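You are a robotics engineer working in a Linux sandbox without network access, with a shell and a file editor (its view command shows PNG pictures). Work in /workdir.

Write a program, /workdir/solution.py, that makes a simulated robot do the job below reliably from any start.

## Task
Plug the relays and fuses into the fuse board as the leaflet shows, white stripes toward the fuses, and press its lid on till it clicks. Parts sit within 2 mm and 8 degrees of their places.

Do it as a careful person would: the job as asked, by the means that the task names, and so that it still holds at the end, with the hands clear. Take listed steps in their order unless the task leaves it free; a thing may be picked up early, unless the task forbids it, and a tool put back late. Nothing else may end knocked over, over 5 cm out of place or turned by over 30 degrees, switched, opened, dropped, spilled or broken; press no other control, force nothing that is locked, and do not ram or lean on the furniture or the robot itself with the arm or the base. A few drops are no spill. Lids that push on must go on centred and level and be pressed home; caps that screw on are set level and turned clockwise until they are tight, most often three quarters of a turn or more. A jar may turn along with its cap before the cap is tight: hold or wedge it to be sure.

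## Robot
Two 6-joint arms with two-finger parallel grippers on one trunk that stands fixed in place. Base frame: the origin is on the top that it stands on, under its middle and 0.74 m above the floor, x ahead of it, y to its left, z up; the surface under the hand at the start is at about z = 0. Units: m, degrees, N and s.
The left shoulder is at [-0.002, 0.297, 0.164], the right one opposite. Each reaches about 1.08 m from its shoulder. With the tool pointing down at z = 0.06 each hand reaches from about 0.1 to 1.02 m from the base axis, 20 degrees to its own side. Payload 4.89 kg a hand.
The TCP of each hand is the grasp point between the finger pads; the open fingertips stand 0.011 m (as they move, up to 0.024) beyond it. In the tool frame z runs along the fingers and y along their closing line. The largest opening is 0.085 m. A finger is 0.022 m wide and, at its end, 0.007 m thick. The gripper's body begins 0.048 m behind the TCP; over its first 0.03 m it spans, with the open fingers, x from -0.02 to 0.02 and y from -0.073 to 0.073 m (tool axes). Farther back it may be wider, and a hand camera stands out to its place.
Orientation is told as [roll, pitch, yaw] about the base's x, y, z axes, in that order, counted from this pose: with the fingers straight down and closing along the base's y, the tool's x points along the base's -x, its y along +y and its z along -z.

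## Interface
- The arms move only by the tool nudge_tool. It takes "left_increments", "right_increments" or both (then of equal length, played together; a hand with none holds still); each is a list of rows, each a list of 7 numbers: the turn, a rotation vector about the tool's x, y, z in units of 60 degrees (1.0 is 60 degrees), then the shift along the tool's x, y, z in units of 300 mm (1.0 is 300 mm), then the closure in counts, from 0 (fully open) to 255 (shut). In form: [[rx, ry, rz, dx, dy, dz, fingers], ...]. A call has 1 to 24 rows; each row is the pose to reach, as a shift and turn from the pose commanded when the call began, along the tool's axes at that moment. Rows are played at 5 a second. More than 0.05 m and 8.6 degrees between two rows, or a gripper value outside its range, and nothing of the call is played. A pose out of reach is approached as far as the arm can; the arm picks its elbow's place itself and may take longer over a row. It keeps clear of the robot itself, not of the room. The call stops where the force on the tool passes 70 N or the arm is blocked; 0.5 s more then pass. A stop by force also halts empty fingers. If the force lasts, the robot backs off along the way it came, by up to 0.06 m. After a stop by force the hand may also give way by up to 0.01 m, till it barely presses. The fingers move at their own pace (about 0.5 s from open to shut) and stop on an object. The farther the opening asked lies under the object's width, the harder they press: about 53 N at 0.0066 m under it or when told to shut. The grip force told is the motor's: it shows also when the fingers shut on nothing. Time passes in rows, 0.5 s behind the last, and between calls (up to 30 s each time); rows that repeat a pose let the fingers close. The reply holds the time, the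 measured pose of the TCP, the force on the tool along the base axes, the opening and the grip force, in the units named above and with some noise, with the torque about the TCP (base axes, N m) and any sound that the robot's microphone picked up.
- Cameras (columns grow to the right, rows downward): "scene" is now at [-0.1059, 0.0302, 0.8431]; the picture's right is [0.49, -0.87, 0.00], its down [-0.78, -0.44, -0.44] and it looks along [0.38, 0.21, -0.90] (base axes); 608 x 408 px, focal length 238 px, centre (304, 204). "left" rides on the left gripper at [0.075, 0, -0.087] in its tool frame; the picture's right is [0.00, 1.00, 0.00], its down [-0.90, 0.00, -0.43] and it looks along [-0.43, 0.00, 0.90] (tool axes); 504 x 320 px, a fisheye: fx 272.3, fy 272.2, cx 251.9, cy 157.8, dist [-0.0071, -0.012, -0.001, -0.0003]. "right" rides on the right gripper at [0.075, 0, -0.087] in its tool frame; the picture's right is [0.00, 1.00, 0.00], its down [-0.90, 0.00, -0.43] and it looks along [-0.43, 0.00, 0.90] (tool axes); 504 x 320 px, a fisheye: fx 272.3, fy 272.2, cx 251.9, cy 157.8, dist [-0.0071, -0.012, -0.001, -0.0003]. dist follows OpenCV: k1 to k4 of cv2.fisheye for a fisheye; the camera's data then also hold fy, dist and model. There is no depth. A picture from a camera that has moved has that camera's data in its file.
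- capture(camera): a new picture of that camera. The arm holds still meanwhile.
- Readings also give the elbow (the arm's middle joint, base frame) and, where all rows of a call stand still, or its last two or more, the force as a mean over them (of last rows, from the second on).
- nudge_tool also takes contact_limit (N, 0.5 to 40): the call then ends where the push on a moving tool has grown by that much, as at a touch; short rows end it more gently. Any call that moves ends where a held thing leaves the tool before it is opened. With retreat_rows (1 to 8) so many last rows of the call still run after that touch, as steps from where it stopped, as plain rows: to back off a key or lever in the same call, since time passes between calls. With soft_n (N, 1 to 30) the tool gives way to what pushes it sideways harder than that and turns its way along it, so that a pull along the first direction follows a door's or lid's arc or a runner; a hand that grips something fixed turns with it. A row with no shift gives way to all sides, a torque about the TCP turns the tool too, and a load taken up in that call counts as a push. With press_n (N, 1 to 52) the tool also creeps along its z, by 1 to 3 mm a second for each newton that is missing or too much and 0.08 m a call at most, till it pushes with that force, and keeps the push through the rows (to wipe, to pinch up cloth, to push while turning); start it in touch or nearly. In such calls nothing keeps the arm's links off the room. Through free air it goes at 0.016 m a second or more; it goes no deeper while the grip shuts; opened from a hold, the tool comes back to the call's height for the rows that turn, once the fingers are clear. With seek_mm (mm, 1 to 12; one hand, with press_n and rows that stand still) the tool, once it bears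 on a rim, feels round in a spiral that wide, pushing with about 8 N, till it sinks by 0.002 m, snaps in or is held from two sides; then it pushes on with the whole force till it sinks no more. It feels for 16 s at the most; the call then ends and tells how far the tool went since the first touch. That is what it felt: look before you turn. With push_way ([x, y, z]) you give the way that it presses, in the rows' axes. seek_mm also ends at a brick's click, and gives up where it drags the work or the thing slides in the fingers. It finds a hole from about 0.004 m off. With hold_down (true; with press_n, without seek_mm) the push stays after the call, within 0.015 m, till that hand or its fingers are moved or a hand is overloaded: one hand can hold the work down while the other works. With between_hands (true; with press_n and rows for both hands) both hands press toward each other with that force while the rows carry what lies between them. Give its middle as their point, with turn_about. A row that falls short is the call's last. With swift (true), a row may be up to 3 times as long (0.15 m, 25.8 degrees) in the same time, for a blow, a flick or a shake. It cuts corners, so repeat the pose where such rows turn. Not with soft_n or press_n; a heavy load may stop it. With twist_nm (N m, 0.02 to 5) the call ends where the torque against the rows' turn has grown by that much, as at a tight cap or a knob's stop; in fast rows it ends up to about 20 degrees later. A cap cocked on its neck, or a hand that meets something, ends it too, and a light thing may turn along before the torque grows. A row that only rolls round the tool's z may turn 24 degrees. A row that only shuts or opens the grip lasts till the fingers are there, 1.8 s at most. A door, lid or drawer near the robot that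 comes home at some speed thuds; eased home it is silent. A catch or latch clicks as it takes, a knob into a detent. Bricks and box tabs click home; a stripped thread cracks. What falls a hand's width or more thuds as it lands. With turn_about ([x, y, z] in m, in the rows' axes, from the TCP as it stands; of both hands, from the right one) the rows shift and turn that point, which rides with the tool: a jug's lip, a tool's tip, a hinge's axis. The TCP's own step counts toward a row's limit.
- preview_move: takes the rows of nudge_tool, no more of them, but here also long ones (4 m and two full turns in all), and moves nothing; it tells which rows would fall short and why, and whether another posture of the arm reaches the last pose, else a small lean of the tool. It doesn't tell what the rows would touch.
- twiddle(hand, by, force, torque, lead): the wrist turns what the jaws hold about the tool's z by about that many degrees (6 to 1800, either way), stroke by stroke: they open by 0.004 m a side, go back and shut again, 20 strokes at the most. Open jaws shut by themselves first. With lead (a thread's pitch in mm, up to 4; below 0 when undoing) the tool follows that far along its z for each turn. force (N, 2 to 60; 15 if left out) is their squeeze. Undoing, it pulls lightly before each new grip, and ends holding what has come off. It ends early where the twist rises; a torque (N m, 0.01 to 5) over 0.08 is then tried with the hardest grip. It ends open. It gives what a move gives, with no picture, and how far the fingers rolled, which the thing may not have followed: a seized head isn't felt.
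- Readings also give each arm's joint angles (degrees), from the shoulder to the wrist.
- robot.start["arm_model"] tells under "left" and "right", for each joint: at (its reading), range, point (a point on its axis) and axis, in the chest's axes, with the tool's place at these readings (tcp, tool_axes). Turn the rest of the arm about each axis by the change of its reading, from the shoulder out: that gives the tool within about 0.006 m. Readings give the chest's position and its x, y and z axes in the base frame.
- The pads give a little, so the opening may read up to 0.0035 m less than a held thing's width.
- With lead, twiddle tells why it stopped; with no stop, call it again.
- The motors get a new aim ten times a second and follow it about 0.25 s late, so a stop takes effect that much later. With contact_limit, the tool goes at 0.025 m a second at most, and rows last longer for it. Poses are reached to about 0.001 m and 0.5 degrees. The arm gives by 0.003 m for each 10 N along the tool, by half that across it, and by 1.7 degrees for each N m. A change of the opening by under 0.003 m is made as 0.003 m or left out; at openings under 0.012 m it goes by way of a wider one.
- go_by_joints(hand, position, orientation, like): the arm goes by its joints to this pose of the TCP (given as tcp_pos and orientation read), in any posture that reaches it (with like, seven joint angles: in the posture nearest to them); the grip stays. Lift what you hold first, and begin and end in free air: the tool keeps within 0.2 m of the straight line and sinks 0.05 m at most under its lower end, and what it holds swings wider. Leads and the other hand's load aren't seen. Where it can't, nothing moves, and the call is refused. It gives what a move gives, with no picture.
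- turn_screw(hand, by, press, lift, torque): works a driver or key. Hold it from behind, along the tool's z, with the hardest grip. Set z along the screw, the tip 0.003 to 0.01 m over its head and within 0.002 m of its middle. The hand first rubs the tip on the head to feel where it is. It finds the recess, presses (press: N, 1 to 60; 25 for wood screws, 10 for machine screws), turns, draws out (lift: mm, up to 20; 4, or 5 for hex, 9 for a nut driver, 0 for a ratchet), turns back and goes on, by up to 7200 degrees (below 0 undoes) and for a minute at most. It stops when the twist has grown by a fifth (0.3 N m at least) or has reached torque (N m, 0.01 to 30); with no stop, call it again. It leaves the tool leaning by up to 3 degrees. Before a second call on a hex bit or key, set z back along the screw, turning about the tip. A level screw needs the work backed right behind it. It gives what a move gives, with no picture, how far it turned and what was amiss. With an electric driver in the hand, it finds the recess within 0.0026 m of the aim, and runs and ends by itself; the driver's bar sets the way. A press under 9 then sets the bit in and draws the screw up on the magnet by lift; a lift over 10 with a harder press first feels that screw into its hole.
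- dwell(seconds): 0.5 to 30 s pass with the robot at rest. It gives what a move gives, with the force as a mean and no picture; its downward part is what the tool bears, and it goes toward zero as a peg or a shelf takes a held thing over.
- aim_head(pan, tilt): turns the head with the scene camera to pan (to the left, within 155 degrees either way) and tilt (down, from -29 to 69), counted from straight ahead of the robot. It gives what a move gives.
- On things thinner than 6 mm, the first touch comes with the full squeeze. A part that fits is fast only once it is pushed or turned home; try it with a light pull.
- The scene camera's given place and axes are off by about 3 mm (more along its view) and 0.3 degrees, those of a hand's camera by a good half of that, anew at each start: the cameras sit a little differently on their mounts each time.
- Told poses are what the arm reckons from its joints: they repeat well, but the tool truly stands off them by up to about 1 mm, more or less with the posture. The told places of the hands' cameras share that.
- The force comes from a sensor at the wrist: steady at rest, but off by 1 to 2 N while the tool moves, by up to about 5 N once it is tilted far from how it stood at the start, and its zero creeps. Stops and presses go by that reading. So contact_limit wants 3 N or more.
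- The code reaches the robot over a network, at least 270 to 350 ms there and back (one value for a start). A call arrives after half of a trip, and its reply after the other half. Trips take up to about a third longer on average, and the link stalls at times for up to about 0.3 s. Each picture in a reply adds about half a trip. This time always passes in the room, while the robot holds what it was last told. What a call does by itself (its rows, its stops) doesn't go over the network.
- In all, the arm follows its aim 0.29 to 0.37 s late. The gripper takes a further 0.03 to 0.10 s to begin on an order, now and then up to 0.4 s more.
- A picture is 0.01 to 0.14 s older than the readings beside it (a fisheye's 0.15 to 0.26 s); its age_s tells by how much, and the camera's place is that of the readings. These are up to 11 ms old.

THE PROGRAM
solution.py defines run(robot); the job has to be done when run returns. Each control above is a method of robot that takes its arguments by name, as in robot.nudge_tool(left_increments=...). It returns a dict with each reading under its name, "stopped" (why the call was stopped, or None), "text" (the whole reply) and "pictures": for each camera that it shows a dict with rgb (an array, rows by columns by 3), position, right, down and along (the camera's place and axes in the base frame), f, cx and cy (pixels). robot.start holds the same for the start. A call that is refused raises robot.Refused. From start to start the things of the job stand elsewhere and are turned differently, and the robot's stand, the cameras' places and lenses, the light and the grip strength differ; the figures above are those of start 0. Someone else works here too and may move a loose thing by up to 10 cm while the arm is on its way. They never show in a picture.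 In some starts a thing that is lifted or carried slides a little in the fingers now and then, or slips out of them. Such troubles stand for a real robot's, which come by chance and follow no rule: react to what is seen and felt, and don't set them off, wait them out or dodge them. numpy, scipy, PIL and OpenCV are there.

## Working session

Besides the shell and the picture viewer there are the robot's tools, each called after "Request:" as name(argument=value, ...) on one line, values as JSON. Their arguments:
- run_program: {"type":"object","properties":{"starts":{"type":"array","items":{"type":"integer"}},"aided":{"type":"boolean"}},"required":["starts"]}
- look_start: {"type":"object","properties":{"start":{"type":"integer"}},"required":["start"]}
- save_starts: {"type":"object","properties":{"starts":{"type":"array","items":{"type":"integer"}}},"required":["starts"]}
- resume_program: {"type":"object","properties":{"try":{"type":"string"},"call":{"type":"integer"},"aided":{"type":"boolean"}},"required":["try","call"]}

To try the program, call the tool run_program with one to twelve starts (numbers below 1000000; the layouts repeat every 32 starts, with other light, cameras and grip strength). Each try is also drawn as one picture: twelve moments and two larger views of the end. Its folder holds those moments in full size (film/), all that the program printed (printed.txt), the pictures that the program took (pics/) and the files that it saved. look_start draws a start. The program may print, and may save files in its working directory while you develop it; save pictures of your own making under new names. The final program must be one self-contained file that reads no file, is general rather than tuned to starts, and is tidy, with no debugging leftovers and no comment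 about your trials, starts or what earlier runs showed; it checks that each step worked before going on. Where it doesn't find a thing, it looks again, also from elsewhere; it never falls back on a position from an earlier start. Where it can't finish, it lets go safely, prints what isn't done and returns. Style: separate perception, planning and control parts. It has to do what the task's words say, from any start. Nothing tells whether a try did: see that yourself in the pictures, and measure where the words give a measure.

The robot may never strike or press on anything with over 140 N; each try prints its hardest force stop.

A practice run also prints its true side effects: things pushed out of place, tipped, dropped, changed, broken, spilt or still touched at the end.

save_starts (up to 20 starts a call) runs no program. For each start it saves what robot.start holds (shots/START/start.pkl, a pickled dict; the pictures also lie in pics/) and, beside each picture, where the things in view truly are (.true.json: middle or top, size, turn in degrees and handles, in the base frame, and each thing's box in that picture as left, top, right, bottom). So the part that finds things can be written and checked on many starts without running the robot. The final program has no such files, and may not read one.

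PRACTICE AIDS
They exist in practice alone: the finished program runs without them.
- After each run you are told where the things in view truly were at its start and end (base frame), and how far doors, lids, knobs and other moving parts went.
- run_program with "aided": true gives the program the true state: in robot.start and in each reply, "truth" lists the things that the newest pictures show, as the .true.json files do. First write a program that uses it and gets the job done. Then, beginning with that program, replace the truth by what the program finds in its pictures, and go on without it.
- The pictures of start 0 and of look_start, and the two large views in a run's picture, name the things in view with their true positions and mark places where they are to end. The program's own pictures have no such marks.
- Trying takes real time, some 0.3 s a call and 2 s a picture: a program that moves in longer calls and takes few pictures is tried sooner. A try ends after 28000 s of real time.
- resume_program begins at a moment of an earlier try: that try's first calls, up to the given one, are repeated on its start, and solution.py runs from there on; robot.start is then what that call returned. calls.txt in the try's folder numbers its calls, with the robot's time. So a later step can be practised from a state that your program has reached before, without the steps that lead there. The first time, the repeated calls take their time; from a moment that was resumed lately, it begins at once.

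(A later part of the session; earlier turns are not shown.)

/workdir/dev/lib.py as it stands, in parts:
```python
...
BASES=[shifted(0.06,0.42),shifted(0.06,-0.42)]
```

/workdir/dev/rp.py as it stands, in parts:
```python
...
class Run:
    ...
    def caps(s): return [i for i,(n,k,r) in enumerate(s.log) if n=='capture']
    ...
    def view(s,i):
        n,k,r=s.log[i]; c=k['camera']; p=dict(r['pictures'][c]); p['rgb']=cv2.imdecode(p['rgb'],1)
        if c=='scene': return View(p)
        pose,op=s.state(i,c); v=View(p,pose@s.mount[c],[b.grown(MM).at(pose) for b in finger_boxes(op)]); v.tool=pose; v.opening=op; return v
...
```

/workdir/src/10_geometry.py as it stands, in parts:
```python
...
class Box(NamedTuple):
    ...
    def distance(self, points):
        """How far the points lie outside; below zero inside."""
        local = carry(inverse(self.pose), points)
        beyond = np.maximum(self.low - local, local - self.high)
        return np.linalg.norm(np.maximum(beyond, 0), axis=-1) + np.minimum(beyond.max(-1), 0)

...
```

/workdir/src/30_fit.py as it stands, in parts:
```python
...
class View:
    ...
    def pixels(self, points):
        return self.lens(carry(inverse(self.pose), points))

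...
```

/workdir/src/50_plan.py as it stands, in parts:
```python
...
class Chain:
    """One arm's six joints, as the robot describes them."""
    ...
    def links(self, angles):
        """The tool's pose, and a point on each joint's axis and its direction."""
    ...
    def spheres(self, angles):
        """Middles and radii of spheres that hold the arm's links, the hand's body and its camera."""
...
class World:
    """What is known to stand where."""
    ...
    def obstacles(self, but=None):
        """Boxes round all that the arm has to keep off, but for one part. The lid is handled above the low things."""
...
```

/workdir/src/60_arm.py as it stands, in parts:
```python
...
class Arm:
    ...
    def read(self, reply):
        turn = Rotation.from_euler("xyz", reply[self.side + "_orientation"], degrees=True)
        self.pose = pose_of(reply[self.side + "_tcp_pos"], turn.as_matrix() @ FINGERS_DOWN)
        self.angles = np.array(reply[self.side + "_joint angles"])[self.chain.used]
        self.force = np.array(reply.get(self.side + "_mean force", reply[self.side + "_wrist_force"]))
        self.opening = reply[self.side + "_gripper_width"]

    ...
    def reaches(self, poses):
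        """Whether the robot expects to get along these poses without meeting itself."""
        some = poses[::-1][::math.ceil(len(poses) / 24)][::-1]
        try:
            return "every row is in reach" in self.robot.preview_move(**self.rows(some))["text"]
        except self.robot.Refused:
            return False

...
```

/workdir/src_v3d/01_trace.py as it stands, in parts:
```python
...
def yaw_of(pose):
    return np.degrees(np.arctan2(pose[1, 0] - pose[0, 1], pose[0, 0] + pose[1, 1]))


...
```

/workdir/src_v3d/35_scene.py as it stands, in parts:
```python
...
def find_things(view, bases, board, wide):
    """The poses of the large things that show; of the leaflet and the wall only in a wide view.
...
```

View /workdir/tmp/s.png

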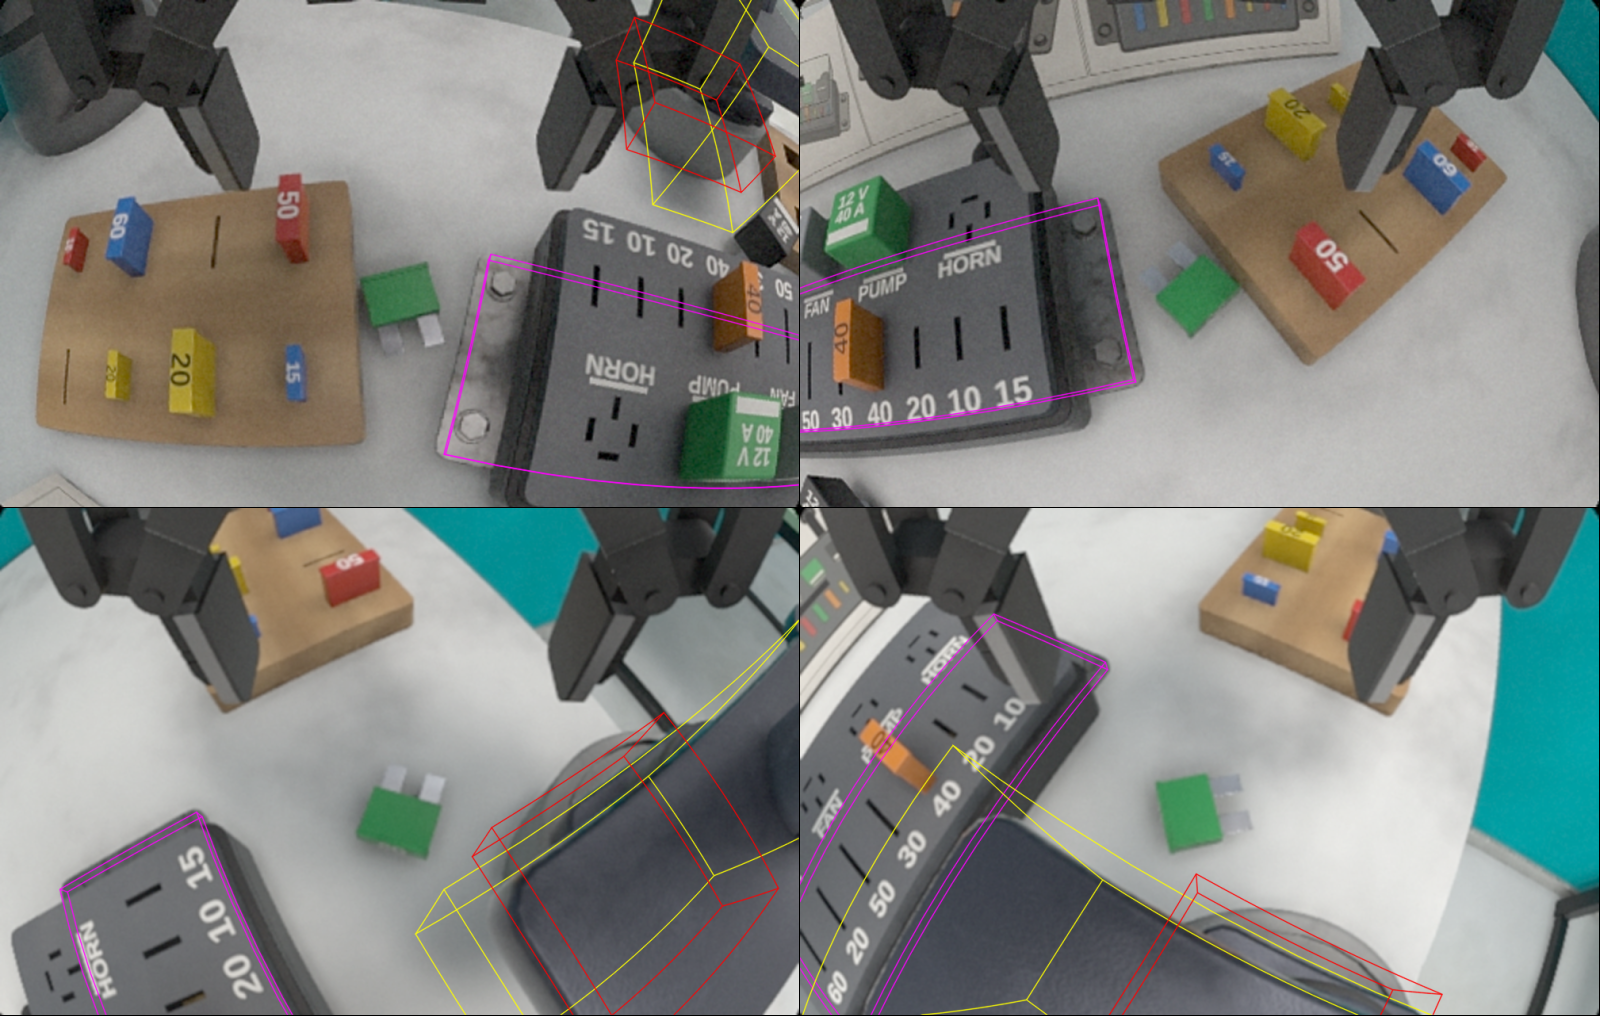

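```bash
cd /workdir/runs; for r in '951,969' '1037,1060' '1227,1248' '607,630' '674,681' '850,861'; do a=${r%,*}; b=${r#*,}; awk -v a=$a -v b=$b '{n=substr($1,2)+0} n>=a && n<=b' 037_start120/trace.txt | grep -v -E "settle|stray|free|sweep|box" | cut -c1-170; echo; done; python - <<'EOF'
exec(open('/workdir/dev/rp.py').read())
r=Run('037_start120')
for i in r.caps():
    if i in range(670,700) or i in range(850,880) or i in range(960,975) or i in range(1235,1260):
        T=[(t['name'],t['centre'],t['yaw'],t['tilt']) for t in r.log[i][2]['truth'] if t['name'] in('large yellow fuse','large blue fuse','fuse block')]
        if T: print(i,T)
EOF
```

```text
[951] transfer [ 200.8  -215.44   20.  ] [-0. -0.  1.] 44.999
[952] hold yellow 45.000 -91.192
[955] measure yellow [-0.09 -0.   -1.19  0.    0.4   0.  ] 0.747 0.893
[957] push 2 -0.700 [ 0.08 -2.96 -0.28] False
[963] slide -2.500 0.785
[965] push 12 1.900 [-3.41  3.57 17.16] False
[966] push 22 -0.1000 [-1.52  3.31 21.99] False
[968] seek [ 208.  -233.2   54.3] [-2.91  2.44  9.2 ] False
[968] TROUBLE it does not find its way in

[1037] transfer [ 283.99 -267.52   20.  ] [-0. -0.  1.] 45.001
[1038] hold yellow 45.000 87.719
[1041] measure yellow [-0.02  0.   -0.1   0.   -0.13  0.  ] 0.639 0.846
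[1043] push 2 -0.700 [-0.23 -2.66  0.17] False
[1050] slide 0.0000 0.847
[1052] push 12 -3.900 [-0.44 -2.87 -0.11] False
[1053] push 2 2.500 [-0.33 -2.37  5.97] False

[1227] transfer [ 240.67 -323.91   20.  ] [0. 0. 1.] 45.002
[1229] hold blue 45.000 74.748
[1232] measure blue [ 0.15  0.   -0.04 -0.    0.32 -0.  ] 0.627 0.856
[1234] push 2 0.1000 [-0.4  -2.47 -0.29] False
[1241] slide 0.0000 0.564
[1244] push 12 -0.600 [-1.33 -1.51  7.47] False
[1245] push 22 -0.200 [-1.63 -0.34 15.29] False
[1247] seek [ 234.5 -303.7   54.5] [-0.68 -2.59  7.24] False
[1247] TROUBLE it does not find its way in

[607] transfer [ 228.84 -285.64   20.  ] [-0. -0.  1.] 45.001
[608] hold green 45.000 -90.583
[611] measure green [-0.07 -0.   -0.27  0.   -0.27  0.  ] 0.940 0.827
[613] push 2 -0.700 [-2.71  2.69  1.26] False
[619] slide 0.0000 0.897
[621] push 12 -0.0000 [-0.42 -0.29  7.96] False
[622] push 22 -0.200 [-0.79  1.   14.86] False
[624] REPLY nudge_tool stopped in row 2 (left hand): it sank and bears again, or is held from two sides; the commanded pose is now the measured one ['stopped in row 2 (le
[624] seek [ 223.6 -266.3   42.7] [-0.26 -1.98  7.21] False
[625] push 2 0.600 [-0.05 -2.28  2.61] False

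[674] measure red [ 0.75 -0.4  -0.    0.    0.    0.07] 0.759 0.772
[674] SEATED large 50 A fuse 0
[674] step the large 20 A fuse
[675] hold yellow 0.0010 -65.944
[678] measure yellow [ 2.61 -1.08 -0.   -0.   -0.    0.27] 0.831 0.826
[680] REPLY nudge_tool stopped in row 3 (left hand): the force on the tool changed by as much as was asked; the commanded pose now lies on the row's line, as far along as
[680] TROUBLE the left arm did not get there: stopped in row 3 (left hand): the force on the tool changed by as much as was asked; the commanded pose now lies on the row'

[855] measure yellow [ 0.17  0.84 -0.    0.   -0.    1.51] 0.846 0.839
[856] hold yellow 0.0016 -66.061
[859] measure yellow [-0.4  -1.12 -0.   -0.   -0.   -0.26] 0.831 0.829
[860] REPLY nudge_tool stopped in row 3 (left hand): the force on the tool changed by as much as was asked; the commanded pose now lies on the row's line, as far along as
[860] TROUBLE the left arm did not get there: stopped in row 3 (left hand): the force on the tool changed by as much as was asked; the commanded pose now lies on the row'

673 [('large blue fuse', [0.161, -0.275, 0.022], -66.0, 0), ('large yellow fuse', [0.201, -0.215, 0.022], -66.0, 0), ('fuse block', [0.181, -0.245, 0.009], -66.0, 0)]
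677 [('large blue fuse', [0.161, -0.275, 0.022], -66.0, 0), ('large yellow fuse', [0.201, -0.215, 0.022], -66.0, 0), ('fuse block', [0.181, -0.245, 0.009], -66.0, 0)]
686 [('large blue fuse', [0.161, -0.275, 0.022], -66.0, 0), ('large yellow fuse', [0.201, -0.215, 0.022], -66.0, 0)]
691 [('large blue fuse', [0.161, -0.275, 0.022], -66.0, 0), ('large yellow fuse', [0.201, -0.215, 0.022], -66.0, 0), ('fuse block', [0.181, -0.245, 0.009], -66.0, 0)]
694 [('large blue fuse', [0.161, -0.275, 0.022], -66.0, 0), ('large yellow fuse', [0.201, -0.215, 0.022], -66.0, 0), ('fuse block', [0.181, -0.245, 0.009], -66.0, 0)]
697 [('large blue fuse', [0.161, -0.275, 0.022], -66.0, 0), ('large yellow fuse', [0.201, -0.215, 0.022], -66.0, 0), ('fuse block', [0.181, -0.245, 0.009], -66.0, 0)]
851 [('large blue fuse', [0.161, -0.275, 0.022], -66.0, 0), ('large yellow fuse', [0.201, -0.216, 0.022], -66.0, 0), ('fuse block', [0.181, -0.245, 0.009], -66.0, 0)]
854 [('large blue fuse', [0.161, -0.275, 0.022], -66.0, 0), ('large yellow fuse', [0.201, -0.216, 0.022], -66.0, 0), ('fuse block', [0.181, -0.245, 0.009], -66.0, 0)]
858 [('large blue fuse', [0.161, -0.275, 0.022], -66.0, 0), ('large yellow fuse', [0.201, -0.216, 0.022], -66.0, 0), ('fuse block', [0.181, -0.245, 0.009], -66.0, 0)]
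865 [('large blue fuse', [0.161, -0.275, 0.022], -66.0, 0), ('large yellow fuse', [0.201, -0.216, 0.022], -66.0, 0)]
868 [('large blue fuse', [0.161, -0.275, 0.022], -66.0, 0), ('large yellow fuse', [0.201, -0.216, 0.022], -66.0, 0), ('fuse block', [0.181, -0.245, 0.009], -66.0, 0)]
871 [('large blue fuse', [0.161, -0.275, 0.022], -66.0, 0), ('large yellow fuse', [0.201, -0.216, 0.022], -66.0, 0), ('fuse block', [0.181, -0.245, 0.009], -66.0, 0)]
874 [('large blue fuse', [0.161, -0.275, 0.022], -66.0, 0), ('large yellow fuse', [0.201, -0.216, 0.022], -66.0, 0), ('fuse block', [0.181, -0.245, 0.009], -66.0, 0)]
877 [('large blue fuse', [0.161, -0.275, 0.022], -66.0, 0), ('large yellow fuse', [0.201, -0.216, 0.022], -66.0, 0), ('fuse block', [0.181, -0.245, 0.009], -66.0, 0)]
962 [('large blue fuse', [0.184, -0.296, 0.022], -65.0, 0), ('large yellow fuse', [0.201, -0.216, 0.048], -66.0, 3), ('fuse block', [0.203, -0.266, 0.009], -65.0, 0)]
971 [('large blue fuse', [0.241, -0.324, 0.022], -70.0, 0), ('large yellow fuse', [0.339, -0.217, 0.029], 90.0, 106), ('fuse block', [0.262, -0.296, 0.009], -70.0, 0)]
1240 [('large blue fuse', [0.241, -0.326, 0.047], -70.0, 9), ('large yellow fuse', [0.157, 0.049, 0.045], 90.0, 0), ('fuse block', [0.262, -0.296, 0.009], -70.0, 0)]
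1251 [('large blue fuse', [0.132, -0.325, 0.026], 81.0, 86), ('large yellow fuse', [0.157, 0.049, 0.045], 90.0, 0), ('fuse block', [0.263, -0.297, 0.009], -69.0, 0)]
```

```bash
cd /workdir; cat > dev/v6.py <<'EOF'
exec(open('/workdir/dev/rp.py').read())
r=Run('037_start121'); ch=Chain(r.start,'left')
for i in (1634,1694):
    n,k,rep=r.log[i]; print(n,rep['stopped'],rep['left_tcp_pos'],rep['left_orientation'],rep['left_wrist_force'],rep['left_elbow'])
    a=np.array(rep['left_joint angles'])[ch.used]; print(a); print(ch.links(a)[1])
    P,R=ch.spheres(a); print('max x',(P[:,0]+R).max(),'min y',(P[:,1]-R).min(),'min z',(P[:,2]-R).min())
sc=[j for j in r.caps() if r.log[j][1]['camera']=='scene' and j<1634][-1]
v=r.view(sc); T=find_things(v,BASES,None,True); print({str(k)[:12]:(p[:2,3],round(yaw_of(p))) for k,p in T.items()})
w=World(); w.poses=T; print([(b.distance(P)-R).min().round(3) for b in w.obstacles()])
im=cv2.resize(v.rgb[...,::-1].astype(np.uint8),None,fx=2,fy=2)
for p,rad in zip(P,R):
    q=v.pixels(p[None])[0]*2; cv2.circle(im,(int(q[0]),int(q[1])),int(2*rad*v.focal[0]/np.linalg.norm(p-v.pose[:3,3])),(255,0,255),1)
cv2.imwrite('/workdir/tmp/s.png',im)
EOF
python dev/v6.py
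```

```text
nudge_tool stopped in row 4 (left hand): the arm was blocked (forearm on something outside); the commanded pose is now the measured one [0.3221, -0.2121, 0.0335] [0.9, 60.2, -179.4] [0.8, -0.9, 4.1] [0.1468, 0.109, 0.4411]
[  73.    49.4   98.7  175.6  145.9 -121.6]
[[ 0.06   0.42   0.164]
 [-0.072  0.38   0.164]
 [ 0.148  0.109  0.441]
 [ 0.208 -0.089  0.108]
 [ 0.087 -0.126  0.108]
 [ 0.2   -0.211  0.104]]
max x 0.3004603446710488 min y -0.25418145809627507 min z 0.04898515871701394
nudge_tool stopped in row 3 (left hand): the arm was blocked (forearm on something outside); the commanded pose is now the measured one [0.3223, -0.211, 0.035] [1.7, 60.2, -179.0] [0.9, -1.2, 4.0] [0.148, 0.1101, 0.442]
[  73.    49.2   99.2  176.7  145.6 -122.2]
[[ 0.06   0.42   0.164]
 [-0.072  0.38   0.164]
 [ 0.147  0.11   0.442]
 [ 0.208 -0.086  0.108]
 [ 0.086 -0.123  0.108]
 [ 0.199 -0.209  0.106]]
max x 0.29946759163977704 min y -0.2519068035916368 min z 0.05024592751870569
{'Shape(length': (array([0.248, 0.249]), -4), 'Block(shape=': (array([ 0.098, -0.221]), 23), 'leaflet': (array([0.446, 0.097]), 4), 'wall': (array([ 0.   , -0.543]), 0)}
[np.float64(0.048), np.float64(0.286), np.float64(0.119), np.float64(0.023), np.float64(0.123), np.float64(0.046), np.float64(0.193), np.float64(0.236)]
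```

View /workdir/tmp/s.png

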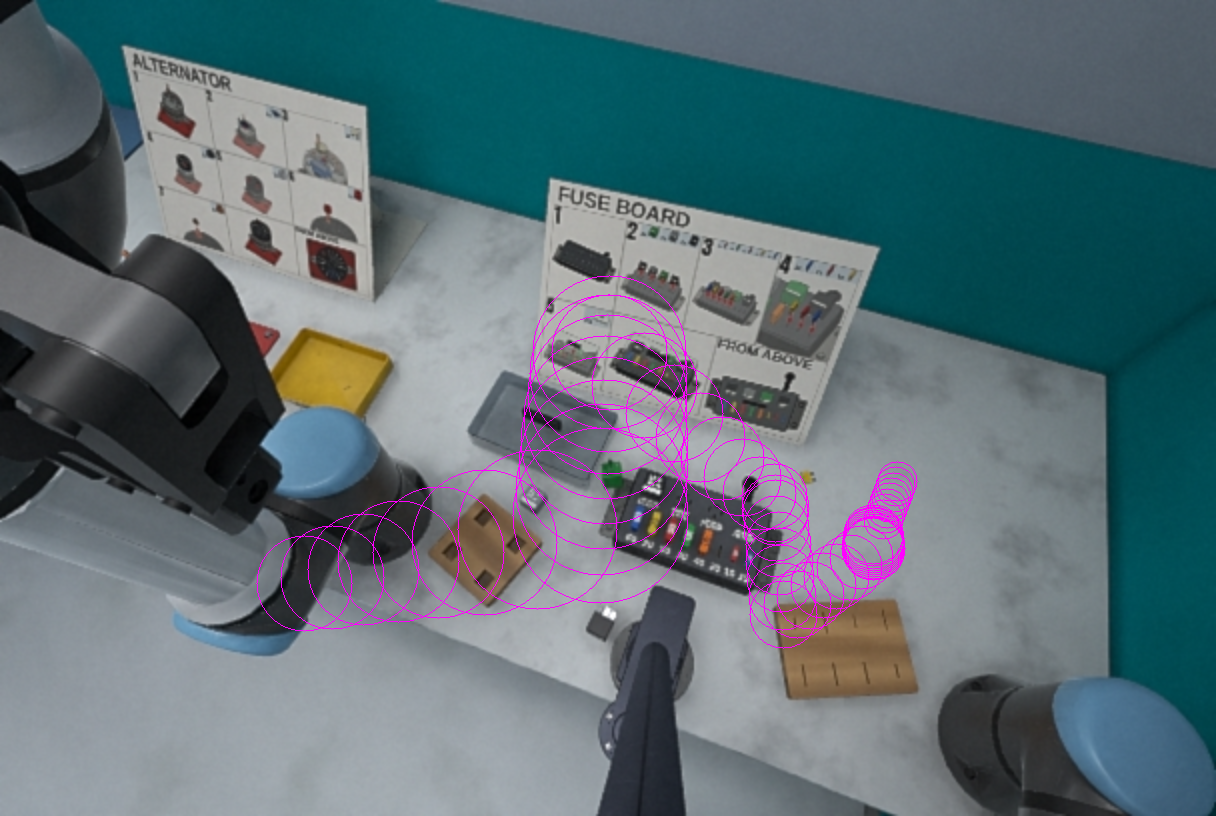

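```bash
cd /workdir; cat > dev/v7.py <<'EOF'
exec(open('/workdir/dev/rp.py').read())
import collections,re
C=collections.Counter()
for name in ('119','120','121','122'):
    r=Run('037_start'+name); out=[]
    for l in r.trace:
        if ' transfer ' in l:
            i=int(l[1:l.index(']')]); j=i-1; ok=bad=0
            while r.log[j][0]=='preview_move':
                t=r.log[j][2]; t=t if isinstance(t,str) else t['text']
                if 'every row is in reach' in t: ok+=1
                else: bad+=1; C[re.sub(r'[-\d.]+','#',t)[:150]]+=1
                j-=1
            out.append('%d/%d'%(bad,ok+bad))
    print(name,out)
for k,v in C.most_common(6): print(v,k)
EOF
python dev/v7.py
```

```text
119 ['8/12', '4/6', '64/72', '0/2', '36/43', '36/43', '36/43']
120 ['0/7', '0/3', '20/29', '0/2', '0/4', '0/3', '0/3', '1/3', '0/2', '47/60', '0/2']
121 ['7/12', '4/9', '0/3', '124/151', '12/23', '0/2', '8/18', '0/3', '24/58', '0/2', '0/2', '0/2', '0/2']
122 ['48/56', '0/3', '36/44', '36/44', '0/2', '44/53', '0/2']
106 left hand would fall short: row #, # (row #: the arm would meet the robot's body; short by # m and # degrees; no clear posture reaches the last pose f
100 left hand would fall short: row #, #, #, # (row #: the arm would meet the other arm; short by # m and # degrees; no clear posture reaches the last pos
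68 left hand would fall short: row #, #, #, #, # (row #: the arm would meet the other arm; short by # m and # degrees; no clear posture reaches the last 
51 left hand would fall short: row #, #, # (row #: the arm would meet the other arm; short by # m and # degrees; no clear posture reaches the last pose f
44 left hand would fall short: row #, #, # (row #: the arm would meet the robot's body; short by # m and # degrees; no clear posture reaches the last pos
37 left hand would fall short: row #, #, #, # (row #: the arm would meet the robot's body; short by # m and # degrees; no clear posture reaches the last 
```

```bash
cd /workdir; ls; cmp solution.py final_v3.py && echo same; wc -l src/*.py; cat mk.sh
```

```text
dev
final_v3.py
mk.sh
pics
runs
shots
solution.py
src
src_v1
src_v2
src_v3a
src_v3b
src_v3c
src_v3d
start0
tmp
same
   27 src/00_head.py
   13 src/01_trace.py
  105 src/10_geometry.py
  172 src/20_kit.py
  215 src/30_fit.py
  136 src/35_scene.py
  201 src/40_models.py
  105 src/45_strays.py
  252 src/50_plan.py
  154 src/60_arm.py
  449 src/70_job.py
 1829 total
#!/bin/sh
cd /workdir
python - "$@" <<'PY'
import glob,sys,ast
final = sys.argv[1:] == ['final']
parts=[open(f).read().strip('\n') for f in sorted(glob.glob('src/*.py')) if not (final and 'trace' in f)]
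text='\n\n\n'.join(parts)+'\n'
if final:
    text=''.join(l for l in text.splitlines(True) if not l.lstrip().startswith('trace('))
else:
    text+=''.join(open(f).read() for f in ['dev/tail.py']+sys.argv[1:])
ast.parse(text); open('solution.py','w').write(text)
PY
```

```bash
cd /workdir; cat src/00_head.py src/01_trace.py src/10_geometry.py src/20_kit.py
```

```text
"""Plugs the relays and fuses into the fuse board and presses its lid on.

The head's camera finds the board, the lid and the two blocks of parts; the hand cameras measure them
closely. Each part is gripped, carried over its socket, felt in and pushed till it clicks, and is then
looked at in its place. After any trouble the hand is freed and the bench is looked over anew.
"""

import copy
import itertools
import math
from dataclasses import dataclass, replace
from typing import NamedTuple

import cv2
import numpy as np
from scipy import ndimage
from scipy.optimize import linear_sum_assignment
from scipy.spatial.transform import Rotation


class Trouble(Exception):
    """A step did not come out as it should."""


class OutOfReach(Trouble):
    """The working arm can't get to where a step needs it."""



def trace(*what):
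    pass



def yaw_of(pose):
    return np.degrees(np.arctan2(pose[1, 0] - pose[0, 1], pose[0, 0] + pose[1, 1]))


def tilt_of(pose):
    return np.degrees(np.arccos(np.clip(pose[2, 2], -1, 1)))
# ----------------------------------------------------------------------------
# Geometry: a pose is a 4 x 4 matrix, lengths are in metres, angles in degrees
# ----------------------------------------------------------------------------

MM = 0.001
UP = np.array([0.0, 0.0, 1.0])
FINGERS_DOWN = np.diag([-1.0, 1.0, -1.0])


def pose_of(place=(0, 0, 0), axes=None):
    pose = np.eye(4)
    pose[:3, 3] = place
    if axes is not None:
        pose[:3, :3] = axes
    return pose


def shifted(x=0.0, y=0.0, z=0.0):
    return pose_of((x, y, z))


def turned(x=0.0, y=0.0, z=0.0):
    """The pose turned by this rotation vector."""
    return pose_of(axes=cv2.Rodrigues(np.radians([x, y, z]))[0])


def stepped(step):
    """The pose for six numbers: a shift and a rotation vector."""
    pose = turned(*step[3:6])
    pose[:3, 3] = step[:3]
    return pose


def inverse(pose):
    return pose_of(-pose[:3, :3].T @ pose[:3, 3], pose[:3, :3].T)


def carry(pose, points):
    return np.asarray(points) @ pose[:3, :3].T + pose[:3, 3]


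def step_between(a, b):
    """The shift and rotation vector from pose a to pose b, in a's axes."""
    change = inverse(a) @ b
    return np.r_[change[:3, 3], Rotation.from_matrix(change[:3, :3]).as_rotvec(degrees=True)]


def gap_between(a, b):
    """The distance and the angle between two poses."""
    step = step_between(a, b)
    return np.linalg.norm(step[:3]), np.linalg.norm(step[3:])


def level_pose(x, y, z, yaw):
    return shifted(x, y, z) @ turned(z=yaw)


def unit(vectors):
    return vectors / np.maximum(np.linalg.norm(vectors, axis=-1, keepdims=True), 1e-12)


def nearest_axis(way):
    """The axis, forward or backward, that is nearest to this direction."""
    return np.sign(way) * (np.arange(3) == np.abs(way).argmax())


def corners_of(low, high):
    return np.array(list(itertools.product(*zip(low, high))), float)


def grid_of(low, high, pitch):
    """Points that fill the box from low to high."""
    axes = [np.linspace(a, b, math.ceil((b - a) / pitch - 1e-6) + 1) for a, b in zip(low, high)]
    return np.stack(np.meshgrid(*axes), -1).reshape(-1, len(axes))


class Box(NamedTuple):
    pose: np.ndarray
    low: np.ndarray
    high: np.ndarray

    def at(self, pose):
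        return self._replace(pose=pose @ self.pose)

    def grown(self, margin):
        return Box(self.pose, np.subtract(self.low, margin), np.add(self.high, margin))

    def points(self, pitch):
        return carry(self.pose, grid_of(self.low, self.high, pitch))

    def distance(self, points):
        """How far the points lie outside; below zero inside."""
        local = carry(inverse(self.pose), points)
        beyond = np.maximum(self.low - local, local - self.high)
        return np.linalg.norm(np.maximum(beyond, 0), axis=-1) + np.minimum(beyond.max(-1), 0)

    def hides(self, eye, points):
        """Which of the lines from the eye to the points pass through the box."""
        start = carry(inverse(self.pose), eye)
        way = carry(inverse(self.pose), points) - start
        way = np.where(np.abs(way) < 1e-9, 1e-9, way)
        a, b = (self.low - start) / way, (self.high - start) / way
        enter, leave = np.minimum(a, b).max(-1), np.maximum(a, b).min(-1)
        return (enter < leave) & (enter < 1) & (leave > 0)


# ----------------------------------------------------------------------------
# The kit: sizes, colours and the leaflet's plan
# ----------------------------------------------------------------------------

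@dataclass(frozen=True)
class Shape:
    """A part's body, with its origin in the middle of the underside. Fingers close along its x."""
    length: float
    width: float
    height: float
    pins: float
    rounding: float
    keyed: bool = False

    @property
    def low(self):
        return np.array([-self.length / 2, -self.width / 2, 0])

    @property
    def high(self):
        return np.array([self.length / 2, self.width / 2, self.height])

    @property
    def middle(self):
        return self.height / 2 * UP

    def box(self, pose):
        return Box(pose, self.low, self.high)

    def span(self, way):
        """Its size along this direction."""
        return np.abs(way) @ (self.high - self.low)


RELAY = Shape(28 * MM, 28 * MM, 26 * MM, 11 * MM, 2 * MM, keyed=True)
LARGE_FUSE = Shape(29.2 * MM, 8.9 * MM, 21.6 * MM, 12.7 * MM, 0.8 * MM)
SMALL_FUSE = Shape(19.1 * MM, 5.1 * MM, 12 * MM, 6.5 * MM, 0.5 * MM)
LID = Shape(114.6 * MM, 191 * MM, 44 * MM, 0.0, 4 * MM)
HANDLE = Shape(10 * MM, 60 * MM, 20 * MM, 0.0, 2 * MM)
BOARD = Shape(108 * MM, 184 * MM, 40 * MM, 0.0, 2 * MM)
BOARD_FLANGE = 24 * MM
STRIPE = (-9.5 * MM, 0.0, 5.4 * MM, 23.5 * MM)  # on a relay's top: x, y, length, width
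BLADES = {RELAY: np.array([(8, 0, 0, 6.3), (0, 8.4, 6.3, 0), (0, -8.4, 6.3, 0), (-8.3, 0, 6.3, 0)]) * MM,
          LARGE_FUSE: np.array([(8.25, 0, 8, 0), (-8.25, 0, 8, 0)]) * MM,
          SMALL_FUSE: np.array([(4.6, 0, 5.2, 0), (-4.6, 0, 5.2, 0)]) * MM}


@dataclass(frozen=True)
class Socket:
    """A place on the board, counted from the middle of its top, and the part that belongs there."""
    name: str
    shape: Shape
    colour: str
    x: float
    y: float
    z: float = 0.0

    @property
    def place(self):
        return shifted(self.x, self.y, self.z)

    @property
    def depth(self):
        """How far the part goes in."""
        return self.shape.pins - self.z


RELAY_SOCKETS = [Socket(f"{name} relay", RELAY, colour, 26.8 * MM, y * MM) for name, colour, y in (
    ("START", "black", 66), ("FAN", "grey", 22), ("PUMP", "green", -22), ("HORN", "black", -66))]
FUSE_SOCKETS = [Socket(f"{name} fuse", shape, colour, -23.3 * MM, y * MM) for name, shape, colour, y in (
    ("large 40 A", LARGE_FUSE, "orange", -20), ("large 30 A", LARGE_FUSE, "green", 3),
    ("large 50 A", LARGE_FUSE, "red", 26), ("large 20 A", LARGE_FUSE, "yellow", 49),
    ("large 60 A", LARGE_FUSE, "blue", 72), ("small 15 A", SMALL_FUSE, "blue", -79),
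    ("small 10 A", SMALL_FUSE, "red", -60), ("small 20 A", SMALL_FUSE, "yellow", -41))]
LID_SOCKET = Socket("lid", LID, "lid", 0.0, 0.0, -8 * MM)


@dataclass(frozen=True)
class Block:
    """A wooden block, in whose pockets the parts for these sockets stand."""
    shape: Shape
    pockets: tuple
    sockets: tuple


RELAY_BLOCK = Block(Shape(110 * MM, 110 * MM, 18 * MM, 0.0, 1 * MM),
                    tuple(itertools.product((-30 * MM, 30 * MM), repeat=2)), tuple(RELAY_SOCKETS))
FUSE_BLOCK = Block(Shape(110 * MM, 156 * MM, 18 * MM, 0.0, 1 * MM),
                   tuple(itertools.product((-30 * MM, 30 * MM), (-57 * MM, -19 * MM, 19 * MM, 57 * MM))),
                   tuple(FUSE_SOCKETS))
BLOCKS = (RELAY_BLOCK, FUSE_BLOCK)

LEAFLET, WALL = "leaflet", "wall"
LEAFLET_FACE = np.array([[-0.095, 0.21, 0], [-0.095, -0.21, 0], [0.055, -0.21, 0.265], [0.055, 0.21, 0.265]])


class Colour(NamedTuple):
    """Ranges of hue, saturation and value, where the bench counts as white."""
    hue: tuple = (-999, 999)
    saturation: tuple = (-1, 0.27)
    value: tuple = (0.2, 9)


COLOURS = {
    "lid": Colour(value=(0.56, 0.86)), "handle": Colour(value=(-1, 0.42)),
    "black": Colour(value=(-1, 0.38)), "grey": Colour(value=(0.36, 0.8)),
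    "red": Colour((-15, 14), (0.2, 2)), "orange": Colour((16, 27), (0.6, 2), (0.45, 9)),
    "yellow": Colour((39, 62), (0.35, 2)), "green": Colour((90, 155), (0.22, 2), (0.12, 9)),
    "blue": Colour((207, 245), (0.22, 2), (0.3, 9)), "wood": Colour((22, 38), (0.33, 0.64), (0.12, 9)),
}


@dataclass(eq=False)
class Part:
    """A relay, a fuse or the lid, and where it was last seen."""
    shape: Shape
    colour: str
    pose: np.ndarray

    def box(self):
        return self.shape.box(self.pose)

    def bounds(self):
        """A box round the body and the pins."""
        return Box(self.pose, self.shape.low - self.shape.pins * UP, self.shape.high)

    @property
    def middle(self):
        return carry(self.pose, self.shape.middle)

    @property
    def grip(self):
        """The shape that the fingers close on."""
        return HANDLE if self.shape == LID else self.shape

    @property
    def stands(self):
        return self.pose[2, 2] > 0.8

    @property
    def foot(self):
        """The height of its lowest point."""
        return carry(self.pose, corners_of(*self.bounds()[1:]))[:, 2].min()

    def suits(self, socket):
        return (self.shape, self.colour) == (socket.shape, socket.colour)


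def block_of(socket):
    return next(block for block in BLOCKS if socket in block.sockets)


def number_like(socket):
    """How many sockets take the same kind of part as this one."""
    return sum((other.shape, other.colour) == (socket.shape, socket.colour) for other in block_of(socket).sockets)


def fingertip(opening):
    """How far the fingertips stand beyond the TCP."""
    return math.sqrt(0.0575 ** 2 - (opening / 2 - 0.0055) ** 2) - 0.033


def finger_boxes(opening):
    """Boxes round the pads, their backs, the knuckles and the links, in the tool's axes."""
    half, tip = opening / 2, fingertip(opening)
    spans = [(0.011, half, half + 0.0075, tip - 0.038, tip), (0.008, half, half + 0.014, tip - 0.04, tip - 0.006),
             (0.019, half, half + 0.014, tip - 0.06, tip - 0.04), (0.012, half, half + 0.031, tip - 0.06, tip - 0.044),
             (0.018, half / 2, 0.066, -0.09, tip - 0.068)]
    return [Box(turned(z=side), np.array([-x, near, back]), np.array([x, far, front]))
            for x, near, far, back, front in spans for side in (0, 180)]
```

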